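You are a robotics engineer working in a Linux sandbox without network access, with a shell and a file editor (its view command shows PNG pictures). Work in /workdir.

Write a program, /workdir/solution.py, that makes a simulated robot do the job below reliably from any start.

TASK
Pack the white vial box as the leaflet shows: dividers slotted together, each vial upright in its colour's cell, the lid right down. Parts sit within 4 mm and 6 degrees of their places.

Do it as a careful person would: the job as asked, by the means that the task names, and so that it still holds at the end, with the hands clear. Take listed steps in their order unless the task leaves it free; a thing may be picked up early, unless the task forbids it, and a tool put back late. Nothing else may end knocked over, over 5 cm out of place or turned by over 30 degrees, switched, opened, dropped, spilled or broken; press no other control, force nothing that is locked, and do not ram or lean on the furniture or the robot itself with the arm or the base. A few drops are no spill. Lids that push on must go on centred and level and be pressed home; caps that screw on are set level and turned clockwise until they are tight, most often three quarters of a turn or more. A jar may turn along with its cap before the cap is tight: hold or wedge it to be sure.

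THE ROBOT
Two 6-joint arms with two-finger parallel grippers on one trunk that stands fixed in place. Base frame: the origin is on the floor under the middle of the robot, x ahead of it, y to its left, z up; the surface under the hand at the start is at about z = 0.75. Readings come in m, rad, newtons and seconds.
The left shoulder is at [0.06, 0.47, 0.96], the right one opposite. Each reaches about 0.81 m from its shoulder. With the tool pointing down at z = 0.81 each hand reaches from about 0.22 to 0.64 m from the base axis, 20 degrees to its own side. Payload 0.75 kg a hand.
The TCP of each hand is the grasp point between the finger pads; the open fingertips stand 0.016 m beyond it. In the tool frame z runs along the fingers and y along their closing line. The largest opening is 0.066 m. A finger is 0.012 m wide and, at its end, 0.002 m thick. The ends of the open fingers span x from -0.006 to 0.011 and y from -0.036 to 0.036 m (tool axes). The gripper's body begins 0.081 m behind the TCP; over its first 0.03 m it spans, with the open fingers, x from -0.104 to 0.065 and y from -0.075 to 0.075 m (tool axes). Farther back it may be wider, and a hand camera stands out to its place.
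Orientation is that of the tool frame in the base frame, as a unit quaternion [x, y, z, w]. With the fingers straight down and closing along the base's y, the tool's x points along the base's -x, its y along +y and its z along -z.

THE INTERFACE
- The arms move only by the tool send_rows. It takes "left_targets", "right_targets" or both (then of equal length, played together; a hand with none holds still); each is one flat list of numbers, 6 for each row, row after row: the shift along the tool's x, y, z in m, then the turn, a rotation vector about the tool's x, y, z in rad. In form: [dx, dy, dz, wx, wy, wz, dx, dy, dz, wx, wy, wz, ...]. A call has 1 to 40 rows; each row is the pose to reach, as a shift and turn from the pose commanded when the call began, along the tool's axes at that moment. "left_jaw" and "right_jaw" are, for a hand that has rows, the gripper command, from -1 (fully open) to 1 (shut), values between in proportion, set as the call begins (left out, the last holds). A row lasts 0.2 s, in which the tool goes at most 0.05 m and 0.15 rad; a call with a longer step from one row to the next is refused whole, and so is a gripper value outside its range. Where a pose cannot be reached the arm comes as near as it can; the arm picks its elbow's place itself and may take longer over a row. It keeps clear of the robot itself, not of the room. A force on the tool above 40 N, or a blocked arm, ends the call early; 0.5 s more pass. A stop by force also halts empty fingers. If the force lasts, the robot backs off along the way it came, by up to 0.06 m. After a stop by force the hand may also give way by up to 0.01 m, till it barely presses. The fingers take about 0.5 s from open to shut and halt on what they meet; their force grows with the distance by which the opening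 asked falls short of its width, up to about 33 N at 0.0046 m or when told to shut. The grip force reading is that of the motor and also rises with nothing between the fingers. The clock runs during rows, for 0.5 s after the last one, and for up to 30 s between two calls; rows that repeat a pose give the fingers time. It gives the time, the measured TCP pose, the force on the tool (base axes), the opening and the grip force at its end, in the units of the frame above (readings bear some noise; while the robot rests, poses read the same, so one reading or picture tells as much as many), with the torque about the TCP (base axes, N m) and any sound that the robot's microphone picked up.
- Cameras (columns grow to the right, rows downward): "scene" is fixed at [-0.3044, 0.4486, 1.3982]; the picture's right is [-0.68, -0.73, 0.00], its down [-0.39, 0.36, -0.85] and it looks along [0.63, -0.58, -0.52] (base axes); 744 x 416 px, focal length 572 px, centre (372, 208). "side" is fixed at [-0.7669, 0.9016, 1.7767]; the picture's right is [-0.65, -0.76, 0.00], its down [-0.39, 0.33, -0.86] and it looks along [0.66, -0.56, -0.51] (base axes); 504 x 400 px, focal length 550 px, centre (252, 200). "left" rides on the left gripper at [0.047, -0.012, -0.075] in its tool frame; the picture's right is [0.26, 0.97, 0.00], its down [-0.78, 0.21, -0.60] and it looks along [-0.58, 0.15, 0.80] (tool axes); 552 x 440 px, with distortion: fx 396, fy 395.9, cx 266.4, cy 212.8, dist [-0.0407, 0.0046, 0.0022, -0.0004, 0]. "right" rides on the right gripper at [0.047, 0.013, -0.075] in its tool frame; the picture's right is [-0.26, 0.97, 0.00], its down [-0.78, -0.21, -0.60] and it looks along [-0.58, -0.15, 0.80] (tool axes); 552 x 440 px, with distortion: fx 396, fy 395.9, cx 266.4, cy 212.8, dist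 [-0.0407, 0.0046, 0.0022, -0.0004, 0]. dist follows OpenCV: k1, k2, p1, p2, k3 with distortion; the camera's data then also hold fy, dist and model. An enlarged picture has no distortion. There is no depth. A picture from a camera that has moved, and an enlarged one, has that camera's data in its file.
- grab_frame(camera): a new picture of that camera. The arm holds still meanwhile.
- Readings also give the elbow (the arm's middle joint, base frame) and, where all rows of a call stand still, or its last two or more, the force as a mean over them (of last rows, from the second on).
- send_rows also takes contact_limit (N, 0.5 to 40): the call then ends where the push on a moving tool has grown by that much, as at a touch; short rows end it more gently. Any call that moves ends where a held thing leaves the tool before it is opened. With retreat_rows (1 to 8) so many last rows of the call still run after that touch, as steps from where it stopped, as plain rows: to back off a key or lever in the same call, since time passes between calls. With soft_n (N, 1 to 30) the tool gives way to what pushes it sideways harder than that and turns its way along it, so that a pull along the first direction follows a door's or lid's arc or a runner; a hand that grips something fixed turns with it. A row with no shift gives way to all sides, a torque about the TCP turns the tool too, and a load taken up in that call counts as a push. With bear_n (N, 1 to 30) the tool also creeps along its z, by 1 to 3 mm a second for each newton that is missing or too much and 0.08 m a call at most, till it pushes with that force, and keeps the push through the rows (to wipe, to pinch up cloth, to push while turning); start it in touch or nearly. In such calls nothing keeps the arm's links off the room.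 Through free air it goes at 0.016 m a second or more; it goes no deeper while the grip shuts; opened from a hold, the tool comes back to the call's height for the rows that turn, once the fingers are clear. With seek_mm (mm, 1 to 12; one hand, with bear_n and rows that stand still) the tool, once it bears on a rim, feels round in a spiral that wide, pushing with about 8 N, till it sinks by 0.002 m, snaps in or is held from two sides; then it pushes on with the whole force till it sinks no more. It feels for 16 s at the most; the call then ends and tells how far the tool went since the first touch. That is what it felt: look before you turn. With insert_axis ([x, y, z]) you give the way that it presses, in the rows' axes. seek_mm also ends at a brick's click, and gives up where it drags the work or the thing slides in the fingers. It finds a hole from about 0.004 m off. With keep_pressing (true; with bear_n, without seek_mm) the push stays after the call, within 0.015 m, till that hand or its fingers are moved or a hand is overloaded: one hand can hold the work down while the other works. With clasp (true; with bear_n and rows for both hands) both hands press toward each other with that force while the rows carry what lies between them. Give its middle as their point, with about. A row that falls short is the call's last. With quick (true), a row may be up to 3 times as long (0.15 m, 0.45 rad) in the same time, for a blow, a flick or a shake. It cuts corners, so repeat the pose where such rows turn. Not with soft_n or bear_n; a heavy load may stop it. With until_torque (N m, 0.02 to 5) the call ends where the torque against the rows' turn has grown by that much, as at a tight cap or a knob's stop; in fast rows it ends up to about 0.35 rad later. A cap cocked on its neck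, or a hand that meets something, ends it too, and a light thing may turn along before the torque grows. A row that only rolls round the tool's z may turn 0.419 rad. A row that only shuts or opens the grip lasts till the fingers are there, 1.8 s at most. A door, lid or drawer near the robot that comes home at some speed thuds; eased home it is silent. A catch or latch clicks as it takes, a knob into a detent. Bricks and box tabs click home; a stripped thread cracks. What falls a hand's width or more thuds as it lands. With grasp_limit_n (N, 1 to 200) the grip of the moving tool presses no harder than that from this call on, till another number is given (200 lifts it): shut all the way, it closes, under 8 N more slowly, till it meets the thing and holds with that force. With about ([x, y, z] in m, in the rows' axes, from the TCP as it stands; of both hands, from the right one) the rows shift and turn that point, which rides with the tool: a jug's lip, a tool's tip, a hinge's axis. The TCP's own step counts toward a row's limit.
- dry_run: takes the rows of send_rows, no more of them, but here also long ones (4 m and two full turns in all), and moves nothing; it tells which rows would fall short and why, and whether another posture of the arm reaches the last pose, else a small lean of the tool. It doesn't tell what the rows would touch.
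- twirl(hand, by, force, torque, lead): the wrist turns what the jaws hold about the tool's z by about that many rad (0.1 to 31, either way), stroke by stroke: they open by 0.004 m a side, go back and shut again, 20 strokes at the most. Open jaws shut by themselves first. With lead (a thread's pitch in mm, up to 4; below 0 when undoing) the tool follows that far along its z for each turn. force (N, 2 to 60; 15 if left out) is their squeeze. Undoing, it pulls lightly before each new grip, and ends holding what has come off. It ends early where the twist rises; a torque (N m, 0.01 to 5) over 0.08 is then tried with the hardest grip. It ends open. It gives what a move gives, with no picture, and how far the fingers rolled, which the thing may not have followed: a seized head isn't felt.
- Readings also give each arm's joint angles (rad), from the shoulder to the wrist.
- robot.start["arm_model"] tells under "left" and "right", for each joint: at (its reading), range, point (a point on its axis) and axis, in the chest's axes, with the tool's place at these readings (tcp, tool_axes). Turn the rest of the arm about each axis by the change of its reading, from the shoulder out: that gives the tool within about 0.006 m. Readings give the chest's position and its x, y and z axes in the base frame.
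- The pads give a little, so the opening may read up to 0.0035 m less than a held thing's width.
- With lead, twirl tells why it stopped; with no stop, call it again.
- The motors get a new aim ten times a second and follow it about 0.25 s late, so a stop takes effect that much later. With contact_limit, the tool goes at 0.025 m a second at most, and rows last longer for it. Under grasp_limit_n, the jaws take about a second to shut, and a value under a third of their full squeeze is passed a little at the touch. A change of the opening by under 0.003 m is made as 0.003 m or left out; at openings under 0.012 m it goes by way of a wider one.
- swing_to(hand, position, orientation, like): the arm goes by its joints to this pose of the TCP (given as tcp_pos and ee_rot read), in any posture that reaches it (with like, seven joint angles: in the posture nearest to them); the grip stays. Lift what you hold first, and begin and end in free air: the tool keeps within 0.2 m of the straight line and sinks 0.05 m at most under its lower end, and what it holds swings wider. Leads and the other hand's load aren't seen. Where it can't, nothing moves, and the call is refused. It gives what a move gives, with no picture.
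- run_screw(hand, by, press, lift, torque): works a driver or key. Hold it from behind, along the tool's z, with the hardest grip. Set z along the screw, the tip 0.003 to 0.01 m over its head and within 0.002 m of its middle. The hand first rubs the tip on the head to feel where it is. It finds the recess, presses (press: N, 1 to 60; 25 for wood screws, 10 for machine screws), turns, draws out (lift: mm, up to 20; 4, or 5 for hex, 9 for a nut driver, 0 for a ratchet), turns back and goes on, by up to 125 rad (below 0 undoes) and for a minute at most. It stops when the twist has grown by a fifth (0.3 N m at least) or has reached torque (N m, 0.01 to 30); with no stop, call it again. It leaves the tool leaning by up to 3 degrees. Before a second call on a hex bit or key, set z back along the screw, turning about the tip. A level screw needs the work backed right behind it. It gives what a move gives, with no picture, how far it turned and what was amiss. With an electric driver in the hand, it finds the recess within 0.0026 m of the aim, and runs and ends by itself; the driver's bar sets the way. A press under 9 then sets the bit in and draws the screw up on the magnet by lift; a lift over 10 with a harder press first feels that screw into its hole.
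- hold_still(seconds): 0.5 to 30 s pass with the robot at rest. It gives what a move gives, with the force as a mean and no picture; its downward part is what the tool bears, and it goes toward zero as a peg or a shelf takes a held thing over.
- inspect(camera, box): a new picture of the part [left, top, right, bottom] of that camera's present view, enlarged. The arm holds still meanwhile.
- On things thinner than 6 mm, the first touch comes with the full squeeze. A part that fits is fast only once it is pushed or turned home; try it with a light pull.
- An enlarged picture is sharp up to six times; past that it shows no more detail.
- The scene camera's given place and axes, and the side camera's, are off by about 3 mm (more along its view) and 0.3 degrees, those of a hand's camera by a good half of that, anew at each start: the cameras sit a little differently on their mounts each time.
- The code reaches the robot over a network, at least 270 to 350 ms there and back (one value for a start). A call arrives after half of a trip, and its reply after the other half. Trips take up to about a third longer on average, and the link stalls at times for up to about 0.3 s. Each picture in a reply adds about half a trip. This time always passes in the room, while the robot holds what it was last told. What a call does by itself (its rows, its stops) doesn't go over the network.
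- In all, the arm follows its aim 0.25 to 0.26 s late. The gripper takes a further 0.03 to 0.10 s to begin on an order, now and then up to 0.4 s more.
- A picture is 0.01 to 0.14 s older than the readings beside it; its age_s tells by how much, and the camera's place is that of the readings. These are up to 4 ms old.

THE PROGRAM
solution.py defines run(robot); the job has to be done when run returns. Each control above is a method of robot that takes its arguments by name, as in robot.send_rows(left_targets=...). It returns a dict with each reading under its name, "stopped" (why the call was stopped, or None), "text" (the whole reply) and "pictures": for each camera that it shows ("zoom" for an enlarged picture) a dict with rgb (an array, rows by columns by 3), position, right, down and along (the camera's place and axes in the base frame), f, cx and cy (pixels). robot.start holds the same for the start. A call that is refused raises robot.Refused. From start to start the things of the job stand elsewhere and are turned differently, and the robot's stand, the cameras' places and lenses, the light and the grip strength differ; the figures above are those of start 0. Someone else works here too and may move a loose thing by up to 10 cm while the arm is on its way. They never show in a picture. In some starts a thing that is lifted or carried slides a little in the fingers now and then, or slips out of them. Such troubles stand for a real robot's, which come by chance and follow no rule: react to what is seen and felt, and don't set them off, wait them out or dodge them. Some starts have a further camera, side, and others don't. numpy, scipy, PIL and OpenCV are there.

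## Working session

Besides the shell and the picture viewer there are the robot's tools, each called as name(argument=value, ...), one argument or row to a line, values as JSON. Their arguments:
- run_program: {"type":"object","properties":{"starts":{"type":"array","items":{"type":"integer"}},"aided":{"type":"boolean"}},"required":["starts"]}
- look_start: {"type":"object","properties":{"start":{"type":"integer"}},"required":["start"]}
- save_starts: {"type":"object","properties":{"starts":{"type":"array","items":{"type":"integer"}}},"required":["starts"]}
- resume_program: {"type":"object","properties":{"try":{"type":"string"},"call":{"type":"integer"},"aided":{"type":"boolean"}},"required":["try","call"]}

Start 0 reads:
time_s: 0.0
left_tcp_pos: [0.3435, 0.0813, 1.0251]
left_ee_rot: [0.003, 1.0, 0.01, -0.007]
left_ft_force: [-0.1, 0.3, -0.8]
left_wrist_torque: [-0.01, -0.01, -0.02]
left_finger_gap: 0.0661
left_grasp_force: 0.0
left_joint angles: [0.941, 0.459, 0.0, 1.035, 0.002, 1.67, 0.934]
left_elbow: [0.1702, 0.3189, 1.2022]
right_tcp_pos: [0.3612, -0.2088, 1.0057]
right_ee_rot: [-0.002, 1.0, -0.007, -0.008]
right_ft_force: [0.6, 0.6, 0.3]
right_wrist_torque: [0.01, 0.0, 0.01]
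right_finger_gap: 0.0661
right_grasp_force: 0.0
right_joint angles: [0.714, 0.157, 0.0, 1.553, 0.0, 1.454, 0.709]
right_elbow: [0.1401, -0.4008, 1.2471]
chest position: [0.0, -0.0001, 0.9601]
chest axes: [[1.0, -0.0002, 0.0], [0.0002, 1.0, 0.0], [0.0, 0.0, 1.0]]
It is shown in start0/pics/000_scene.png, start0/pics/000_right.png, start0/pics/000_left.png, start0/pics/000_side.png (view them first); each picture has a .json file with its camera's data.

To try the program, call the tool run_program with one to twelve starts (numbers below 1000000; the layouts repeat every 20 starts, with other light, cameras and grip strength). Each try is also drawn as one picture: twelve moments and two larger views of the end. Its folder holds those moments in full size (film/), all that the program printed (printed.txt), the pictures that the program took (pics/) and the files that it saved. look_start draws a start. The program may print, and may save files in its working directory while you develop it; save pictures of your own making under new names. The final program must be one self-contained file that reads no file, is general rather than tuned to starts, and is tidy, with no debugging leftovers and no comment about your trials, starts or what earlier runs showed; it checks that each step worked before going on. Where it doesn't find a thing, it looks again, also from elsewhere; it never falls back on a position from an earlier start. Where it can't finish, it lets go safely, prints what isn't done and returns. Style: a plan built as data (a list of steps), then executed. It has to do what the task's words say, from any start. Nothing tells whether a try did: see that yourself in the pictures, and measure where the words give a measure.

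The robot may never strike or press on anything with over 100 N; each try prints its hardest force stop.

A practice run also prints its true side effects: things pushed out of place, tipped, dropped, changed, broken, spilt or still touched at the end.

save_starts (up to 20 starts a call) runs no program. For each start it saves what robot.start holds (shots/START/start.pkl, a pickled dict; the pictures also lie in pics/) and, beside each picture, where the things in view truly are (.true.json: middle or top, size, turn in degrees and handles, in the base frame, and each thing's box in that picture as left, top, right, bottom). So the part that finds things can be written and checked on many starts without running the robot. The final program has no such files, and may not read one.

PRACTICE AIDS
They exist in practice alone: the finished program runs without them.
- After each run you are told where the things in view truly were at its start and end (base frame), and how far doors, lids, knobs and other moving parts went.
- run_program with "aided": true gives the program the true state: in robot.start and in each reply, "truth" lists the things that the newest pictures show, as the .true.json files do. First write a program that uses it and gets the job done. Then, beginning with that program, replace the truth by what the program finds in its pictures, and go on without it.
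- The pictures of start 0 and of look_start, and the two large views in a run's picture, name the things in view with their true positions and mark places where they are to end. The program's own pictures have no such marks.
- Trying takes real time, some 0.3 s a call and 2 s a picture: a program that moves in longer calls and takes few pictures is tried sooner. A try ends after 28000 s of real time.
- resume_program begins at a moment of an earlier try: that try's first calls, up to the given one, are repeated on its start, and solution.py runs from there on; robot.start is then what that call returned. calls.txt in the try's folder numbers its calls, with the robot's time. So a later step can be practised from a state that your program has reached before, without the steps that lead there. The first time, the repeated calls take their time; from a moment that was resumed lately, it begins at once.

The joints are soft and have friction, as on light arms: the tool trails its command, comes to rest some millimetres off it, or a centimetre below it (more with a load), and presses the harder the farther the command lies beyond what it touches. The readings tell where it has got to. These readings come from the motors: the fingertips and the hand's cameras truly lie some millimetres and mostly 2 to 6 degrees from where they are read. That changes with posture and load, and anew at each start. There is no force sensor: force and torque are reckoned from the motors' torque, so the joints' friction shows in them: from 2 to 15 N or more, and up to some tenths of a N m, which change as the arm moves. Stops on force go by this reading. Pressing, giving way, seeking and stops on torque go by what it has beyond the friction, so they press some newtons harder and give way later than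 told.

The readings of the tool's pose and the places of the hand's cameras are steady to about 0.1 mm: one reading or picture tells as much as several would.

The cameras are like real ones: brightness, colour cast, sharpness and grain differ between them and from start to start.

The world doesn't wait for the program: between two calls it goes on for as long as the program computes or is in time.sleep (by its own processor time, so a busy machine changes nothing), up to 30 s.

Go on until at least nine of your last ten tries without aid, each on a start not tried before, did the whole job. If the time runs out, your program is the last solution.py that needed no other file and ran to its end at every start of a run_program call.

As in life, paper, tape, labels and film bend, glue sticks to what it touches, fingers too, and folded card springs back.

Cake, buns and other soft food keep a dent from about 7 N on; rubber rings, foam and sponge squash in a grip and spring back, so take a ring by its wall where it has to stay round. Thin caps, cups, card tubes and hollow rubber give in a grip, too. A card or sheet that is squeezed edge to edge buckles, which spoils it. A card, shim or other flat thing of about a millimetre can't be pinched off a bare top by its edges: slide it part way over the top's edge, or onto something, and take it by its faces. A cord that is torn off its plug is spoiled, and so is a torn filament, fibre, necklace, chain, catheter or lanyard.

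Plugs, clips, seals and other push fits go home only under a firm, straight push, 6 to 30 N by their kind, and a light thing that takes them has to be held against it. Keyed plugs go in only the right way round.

```bash
cd /workdir; ls -laR . | head -50; for f in start0/pics/*.json; do echo $f; cat $f; echo; done; nproc; free -g; python3 -V; pip list 2>/dev/null
```

```text
.:
total 16
drwxr-xr-x  4 agent agent 4096 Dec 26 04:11 .
drwxr-xr-x 22 root  root  4096 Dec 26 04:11 ..
drwxr-xr-x  2 agent agent 4096 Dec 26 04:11 pics
drwxr-xr-x  3 agent agent 4096 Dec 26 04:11 start0

./pics:
total 8
drwxr-xr-x 2 agent agent 4096 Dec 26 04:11 .
drwxr-xr-x 4 agent agent 4096 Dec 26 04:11 ..

./start0:
total 12
drwxr-xr-x 3 agent agent 4096 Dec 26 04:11 .
drwxr-xr-x 4 agent agent 4096 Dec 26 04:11 ..
drwxr-xr-x 2 agent agent 4096 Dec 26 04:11 pics

./start0/pics:
total 1560
drwxr-xr-x 2 agent agent   4096 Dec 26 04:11 .
drwxr-xr-x 3 agent agent   4096 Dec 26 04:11 ..
-rw-r--r-- 1 agent agent    276 Jan  1  1970 000_left.json
-rw-r--r-- 1 agent agent 381440 Jan  1  1970 000_left.png
-rw-r--r-- 1 agent agent    279 Jan  1  1970 000_right.json
-rw-r--r-- 1 agent agent 358796 Jan  1  1970 000_right.png
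-rw-r--r-- 1 agent agent    200 Jan  1  1970 000_scene.json
-rw-r--r-- 1 agent agent 535410 Jan  1  1970 000_scene.png
-rw-r--r-- 1 agent agent    200 Jan  1  1970 000_side.json
-rw-r--r-- 1 agent agent 287878 Jan  1  1970 000_side.png
start0/pics/000_left.json
{"position": [0.2983, 0.0678, 1.1018], "right": [-0.2498, 0.968, 0.0236], "down": [0.7858, 0.1885, 0.5892], "along": [0.5658, 0.1657, -0.8077], "f": 396.0, "cx": 266.4, "cy": 212.8, "fy": 395.9, "dist": [-0.0407, 0.0046, 0.0022, -0.0004, 0], "model": "radial", "age_s": 0.034}
start0/pics/000_right.json
{"position": [0.3162, -0.1949, 1.0815], "right": [0.2523, 0.9675, -0.016], "down": [0.7868, -0.1955, 0.5855], "along": [0.5634, -0.1604, -0.8105], "f": 396.0, "cx": 266.4, "cy": 212.8, "fy": 395.9, "dist": [-0.0407, 0.0046, 0.0022, -0.0004, 0], "model": "radial", "age_s": 0.033}
start0/pics/000_scene.json
{"position": [-0.3044, 0.4486, 1.3982], "right": [-0.6782, -0.7349, 0.0], "down": [-0.3853, 0.3556, -0.8515], "along": [0.6257, -0.5775, -0.5244], "f": 571.5, "cx": 372.0, "cy": 208.0, "age_s": 0.049}
start0/pics/000_side.json
{"position": [-0.7669, 0.9016, 1.7767], "right": [-0.6465, -0.7629, 0.0], "down": [-0.3908, 0.3312, -0.8589], "along": [0.6552, -0.5553, -0.5122], "f": 549.5, "cx": 252.0, "cy": 200.0, "age_s": 0.049}
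2
               total        used        free      shared  buff/cache   available
Mem:               3           0           3           0           0           3
Swap:              0           0           0
Python 3.13.15
```

View /workdir/start0/pics/000_scene.png

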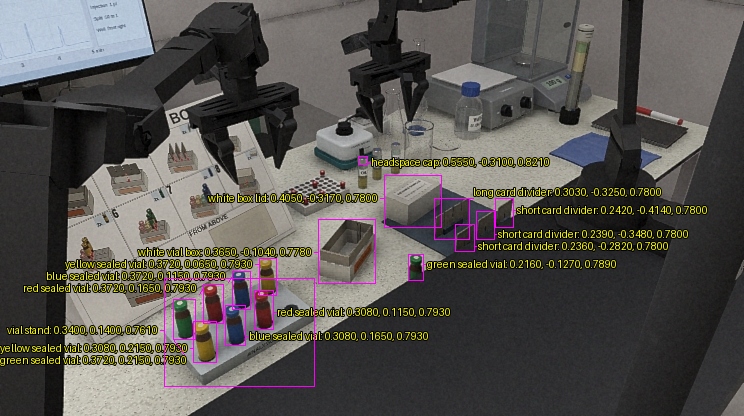

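View /workdir/start0/pics/000_right.png

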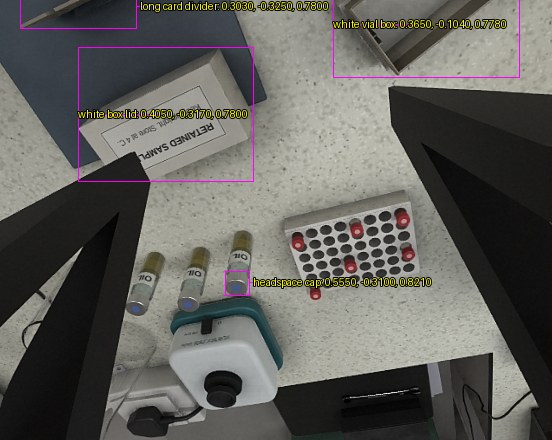

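View /workdir/start0/pics/000_left.png

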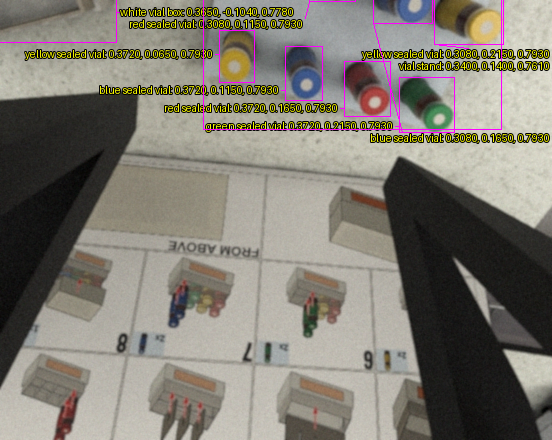

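View /workdir/start0/pics/000_side.png

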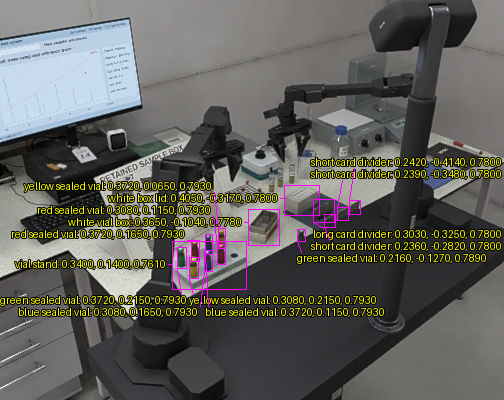

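save_starts(
  starts=[0,1,2,3,4,5,6,7,8,9,10,11,12,13,14,15,16,17,18,19],
)

```text
shots/0: start.pkl, pics/000_scene.true.json, pics/000_right.true.json, pics/000_left.true.json, pics/000_side.true.json
shots/1: start.pkl, pics/000_scene.true.json, pics/000_right.true.json, pics/000_left.true.json, pics/000_side.true.json
shots/2: start.pkl, pics/000_scene.true.json, pics/000_right.true.json, pics/000_left.true.json, pics/000_side.true.json
shots/3: start.pkl, pics/000_scene.true.json, pics/000_right.true.json, pics/000_left.true.json, pics/000_side.true.json
shots/4: start.pkl, pics/000_scene.true.json, pics/000_right.true.json, pics/000_left.true.json, pics/000_side.true.json
shots/5: start.pkl, pics/000_scene.true.json, pics/000_right.true.json, pics/000_left.true.json, pics/000_side.true.json
shots/6: start.pkl, pics/000_scene.true.json, pics/000_right.true.json, pics/000_left.true.json, pics/000_side.true.json
shots/7: start.pkl, pics/000_scene.true.json, pics/000_right.true.json, pics/000_left.true.json, pics/000_side.true.json
shots/8: start.pkl, pics/000_scene.true.json, pics/000_right.true.json, pics/000_left.true.json, pics/000_side.true.json
shots/9: start.pkl, pics/000_scene.true.json, pics/000_right.true.json, pics/000_left.true.json, pics/000_side.true.json
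shots/10: start.pkl, pics/000_scene.true.json, pics/000_right.true.json, pics/000_left.true.json, pics/000_side.true.json
shots/11: start.pkl, pics/000_scene.true.json, pics/000_right.true.json, pics/000_left.true.json, pics/000_side.true.json
shots/12: start.pkl, pics/000_scene.true.json, pics/000_right.true.json, pics/000_left.true.json, pics/000_side.true.json
shots/13: start.pkl, pics/000_scene.true.json, pics/000_right.true.json, pics/000_left.true.json, pics/000_side.true.json
shots/14: start.pkl, pics/000_scene.true.json, pics/000_right.true.json, pics/000_left.true.json, pics/000_side.true.json
shots/15: start.pkl, pics/000_scene.true.json, pics/000_right.true.json, pics/000_left.true.json, pics/000_side.true.json
shots/16: start.pkl, pics/000_scene.true.json, pics/000_right.true.json, pics/000_left.true.json, pics/000_side.true.json
shots/17: start.pkl, pics/000_scene.true.json, pics/000_right.true.json, pics/000_left.true.json, pics/000_side.true.json
shots/18: start.pkl, pics/000_scene.true.json, pics/000_right.true.json, pics/000_left.true.json, pics/000_side.true.json
shots/19: start.pkl, pics/000_scene.true.json, pics/000_right.true.json, pics/000_left.true.json, pics/000_side.true.json
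```

```bash
cd /workdir; ls -R . | head -80; python3 -c "
import numpy, scipy, PIL, cv2; print(numpy.__version__, scipy.__version__, PIL.__version__, cv2.__version__)"; python3 -c "import matplotlib; print(matplotlib.__version__)"
```

```text
.:
pics
shots
start0

./pics:

./shots:
0
1
10
11
12
13
14
15
16
17
18
19
2
3
4
5
6
7
8
9

./shots/0:
pics
start.pkl

./shots/0/pics:
000_left.json
000_left.png
000_left.true.json
000_right.json
000_right.png
000_right.true.json
000_scene.json
000_scene.png
000_scene.true.json
000_side.json
000_side.png
000_side.true.json

./shots/1:
pics
start.pkl

./shots/1/pics:
000_left.json
000_left.png
000_left.true.json
000_right.json
000_right.png
000_right.true.json
000_scene.json
000_scene.png
000_scene.true.json
000_side.json
000_side.png
000_side.true.json

./shots/10:
pics
start.pkl

./shots/10/pics:
000_left.json
000_left.png
000_left.true.json
000_right.json
000_right.png
000_right.true.json
000_scene.json
000_scene.png
000_scene.true.json
000_side.json
2.3.5 1.16.1 12.3.0 4.12.0Traceback (most recent call last):
  File "<string>", line 1, in <module>
    import matplotlib; print(matplotlib.__version__)
    ^^^^^^^^^^^^^^^^^
ModuleNotFoundError: No module named 'matplotlib'
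```

```bash
cd /workdir; cat shots/0/pics/000_scene.true.json; echo; python3 -c "
import pickle
s=pickle.load(open('shots/0/start.pkl','rb'))
for k,v in s.items():
    if k=='pictures':
        for c,p in v.items(): print(c,{a:(b.shape if hasattr(b,'shape') and b.ndim==3 else b) for a,b in p.items()})
    else: print(k,v)
"
```

```text
{"time_s": 0.0, "things": [{"name": "white vial box", "centre": [0.365, -0.104, 0.778], "size": [0.116, 0.062, 0.056], "yaw": -65.0, "tilt": 0, "foot_top_z": [0.75, 0.806], "box": [318, 219, 375, 283]}, {"name": "long card divider", "centre": [0.303, -0.325, 0.78], "size": [0.105, 0.002, 0.05], "yaw": -87.0, "tilt": 0, "foot_top_z": [0.755, 0.805], "box": [434, 198, 469, 239]}, {"name": "short card divider", "centre": [0.236, -0.282, 0.78], "size": [0.051, 0.002, 0.05], "yaw": -87.0, "tilt": 0, "foot_top_z": [0.755, 0.805], "box": [455, 224, 474, 251]}, {"name": "short card divider", "centre": [0.239, -0.348, 0.78], "size": [0.051, 0.002, 0.05], "yaw": -87.0, "tilt": 0, "foot_top_z": [0.755, 0.805], "box": [476, 211, 494, 239]}, {"name": "short card divider", "centre": [0.242, -0.414, 0.78], "size": [0.051, 0.002, 0.05], "yaw": -87.0, "tilt": 0, "foot_top_z": [0.755, 0.805], "box": [495, 198, 513, 227]}, {"name": "white box lid", "centre": [0.405, -0.317, 0.78], "size": [0.116, 0.062, 0.051], "yaw": -83.0, "tilt": 0, "foot_top_z": [0.755, 0.806], "box": [384, 175, 441, 227]}, {"name": "red sealed vial", "centre": [0.372, 0.165, 0.793], "size": [0.022, 0.022, 0.078], "yaw": -90.0, "tilt": 0, "foot_top_z": [0.754, 0.832], "box": [203, 284, 223, 323]}, {"name": "red sealed vial", "centre": [0.308, 0.115, 0.793], "size": [0.022, 0.022, 0.078], "yaw": -90.0, "tilt": 0, "foot_top_z": [0.754, 0.832], "box": [254, 290, 273, 329]}, {"name": "yellow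 sealed vial", "centre": [0.308, 0.215, 0.793], "size": [0.022, 0.022, 0.078], "yaw": -90.0, "tilt": 0, "foot_top_z": [0.754, 0.832], "box": [193, 321, 216, 362]}, {"name": "yellow sealed vial", "centre": [0.372, 0.065, 0.793], "size": [0.022, 0.022, 0.078], "yaw": -90.0, "tilt": 0, "foot_top_z": [0.754, 0.832], "box": [259, 258, 276, 295]}, {"name": "green sealed vial", "centre": [0.216, -0.127, 0.789], "size": [0.022, 0.022, 0.078], "yaw": -88.0, "tilt": 0, "foot_top_z": [0.75, 0.828], "box": [408, 254, 423, 280]}, {"name": "green sealed vial", "centre": [0.372, 0.215, 0.793], "size": [0.022, 0.022, 0.078], "yaw": -90.0, "tilt": 0, "foot_top_z": [0.754, 0.832], "box": [173, 299, 195, 339]}, {"name": "blue sealed vial", "centre": [0.372, 0.115, 0.793], "size": [0.022, 0.022, 0.078], "yaw": -90.0, "tilt": 0, "foot_top_z": [0.754, 0.832], "box": [232, 271, 250, 309]}, {"name": "blue sealed vial", "centre": [0.308, 0.165, 0.793], "size": [0.022, 0.022, 0.078], "yaw": -90.0, "tilt": 0, "foot_top_z": [0.754, 0.832], "box": [225, 305, 245, 345]}, {"name": "vial stand", "centre": [0.34, 0.14, 0.761], "size": [0.2, 0.12, 0.022], "yaw": -90.0, "tilt": 0, "foot_top_z": [0.75, 0.772], "box": [164, 278, 314, 386]}, {"name": "headspace cap", "centre": [0.555, -0.31, 0.821], "size": [0.021, 0.022, 0.011], "yaw": -90.0, "tilt": 0, "foot_top_z": [0.815, 0.826], "box": [358, 156, 367, 164]}]}
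stopped None
text time_s: 0.0
left_tcp_pos: [0.3435, 0.0813, 1.0251]
left_ee_rot: [0.003, 1.0, 0.01, -0.007]
left_ft_force: [-0.1, 0.3, -0.8]
left_wrist_torque: [-0.01, -0.01, -0.02]
left_finger_gap: 0.0661
left_grasp_force: 0.0
left_joint angles: [0.941, 0.459, 0.0, 1.035, 0.002, 1.67, 0.934]
left_elbow: [0.1702, 0.3189, 1.2022]
right_tcp_pos: [0.3612, -0.2088, 1.0057]
right_ee_rot: [-0.002, 1.0, -0.007, -0.008]
right_ft_force: [0.6, 0.6, 0.3]
right_wrist_torque: [0.01, 0.0, 0.01]
right_finger_gap: 0.0661
right_grasp_force: 0.0
right_joint angles: [0.714, 0.157, 0.0, 1.553, 0.0, 1.454, 0.709]
right_elbow: [0.1401, -0.4008, 1.2471]
chest position: [0.0, -0.0001, 0.9601]
chest axes: [[1.0, -0.0002, 0.0], [0.0002, 1.0, 0.0], [0.0, 0.0, 1.0]]
time_s 0.0
left_tcp_pos [0.3435, 0.0813, 1.0251]
left_ee_rot [0.003, 1.0, 0.01, -0.007]
left_ft_force [-0.1, 0.3, -0.8]
left_wrist_torque [-0.01, -0.01, -0.02]
left_finger_gap 0.0661
left_grasp_force 0.0
left_joint angles [0.941, 0.459, 0.0, 1.035, 0.002, 1.67, 0.934]
left_elbow [0.1702, 0.3189, 1.2022]
right_tcp_pos [0.3612, -0.2088, 1.0057]
right_ee_rot [-0.002, 1.0, -0.007, -0.008]
right_ft_force [0.6, 0.6, 0.3]
right_wrist_torque [0.01, 0.0, 0.01]
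right_finger_gap 0.0661
right_grasp_force 0.0
right_joint angles [0.714, 0.157, 0.0, 1.553, 0.0, 1.454, 0.709]
right_elbow [0.1401, -0.4008, 1.2471]
chest position [0.0, -0.0001, 0.9601]
chest axes [[1.0, -0.0002, 0.0], [0.0002, 1.0, 0.0], [0.0, 0.0, 1.0]]
scene {'position': array([-0.3044,  0.4486,  1.3982]), 'right': array([-0.6782, -0.7349,  0.    ]), 'down': array([-0.3853,  0.3556, -0.8515]), 'along': array([ 0.6257, -0.5775, -0.5244]), 'f': 571.5, 'cx': 372.0, 'cy': 208.0, 'age_s': 0.049, 'rgb': (416, 744, 3)}
right {'position': array([ 0.3162, -0.1949,  1.0815]), 'right': array([ 0.2523,  0.9675, -0.016 ]), 'down': array([ 0.7868, -0.1955,  0.5855]), 'along': array([ 0.5634, -0.1604, -0.8105]), 'f': 396.0, 'cx': 266.4, 'cy': 212.8, 'fy': 395.9, 'dist': array([-0.0407,  0.0046,  0.0022, -0.0004,  0.    ]), 'model': 'radial', 'age_s': 0.033, 'rgb': (440, 552, 3)}
left {'position': array([0.2983, 0.0678, 1.1018]), 'right': array([-0.2498,  0.968 ,  0.0236]), 'down': array([0.7858, 0.1885, 0.5892]), 'along': array([ 0.5658,  0.1657, -0.8077]), 'f': 396.0, 'cx': 266.4, 'cy': 212.8, 'fy': 395.9, 'dist': array([-0.0407,  0.0046,  0.0022, -0.0004,  0.    ]), 'model': 'radial', 'age_s': 0.034, 'rgb': (440, 552, 3)}
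side {'position': array([-0.7669,  0.9016,  1.7767]), 'right': array([-0.6465, -0.7629,  0.    ]), 'down': array([-0.3908,  0.3312, -0.8589]), 'along': array([ 0.6552, -0.5553, -0.5122]), 'f': 549.5, 'cx': 252.0, 'cy': 200.0, 'age_s': 0.049, 'rgb': (400, 504, 3)}
arm_model {'left': {'at': [0.94021, 0.45972, 0.0, 1.03585, 0.00105, 1.66958, 0.9341], 'range': [[-3.05433, 3.05433], [-1.81514, 1.22173], [0.0, 0.0], [0.03491, 3.10669], [-3.05433, 3.05433], [-1.8326, 2.19911], [-3.05433, 3.05433]], 'point': [[0.06, 0.47, -0.0481], [0.06, 0.47, 0.0], [0.06, 0.47, 0.0], [0.1699, 0.3194, 0.2424], [0.2875, 0.1583, 0.2574], [0.3463, 0.0777, 0.265], [0.3448, 0.0797, 0.1602]], 'axis': [[0.0, 0.0, -1.0], [0.8077, 0.5896, 0.0], [0.0, 0.0, 0.0], [0.8077, 0.5896, 0.0], [-0.5879, 0.8054, -0.0751], [0.8078, 0.5895, -0.0011], [0.0148, -0.0184, 0.9997]], 'slides': [False, False, False, False, False, False, False], 'tcp': [0.3434, 0.0814, 0.0653], 'tool_axes': [[-0.9999, 0.0054, 0.0141], [0.0056, 0.9998, 0.0184], [-0.014, 0.0184, -0.9997]]}, 'right': {'at': [0.71419, 0.1576, 0.0, 1.55264, 0.0007, 1.45368, 0.7093], 'range': [[-3.05433, 3.05433], [-1.81514, 1.22173], [0.0, 0.0], [0.03491, 3.10669], [-3.05433, 3.05433], [-1.8326, 2.19911], [-3.05433, 3.05433]], 'point': [[0.06, -0.47, -0.048], [0.06, -0.47, 0.0], [0.06, -0.47, 0.0], [0.14, -0.4006, 0.2869], [0.2897, -0.2709, 0.2592], [0.3645, -0.206, 0.2453], [0.3627, -0.2075, 0.1405]], 'axis': [[0.0, 0.0, 1.0], [-0.655, 0.7556, 0.0], [0.0, 0.0, 0.0], [-0.655, 0.7556, 0.0], [0.7483, 0.6487, -0.1389], [-0.6549, 0.7557, 0.0007], [-0.0173, -0.014, -0.9998]], 'slides': [False, False, False, False, False, False, False], 'tcp': [0.3611, -0.2088, 0.0456], 'tool_axes': [[-0.9999, -0.0038, 0.0165], [-0.0041, 0.9999, -0.014], [-0.0165, -0.014, -0.9998]]}}
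```

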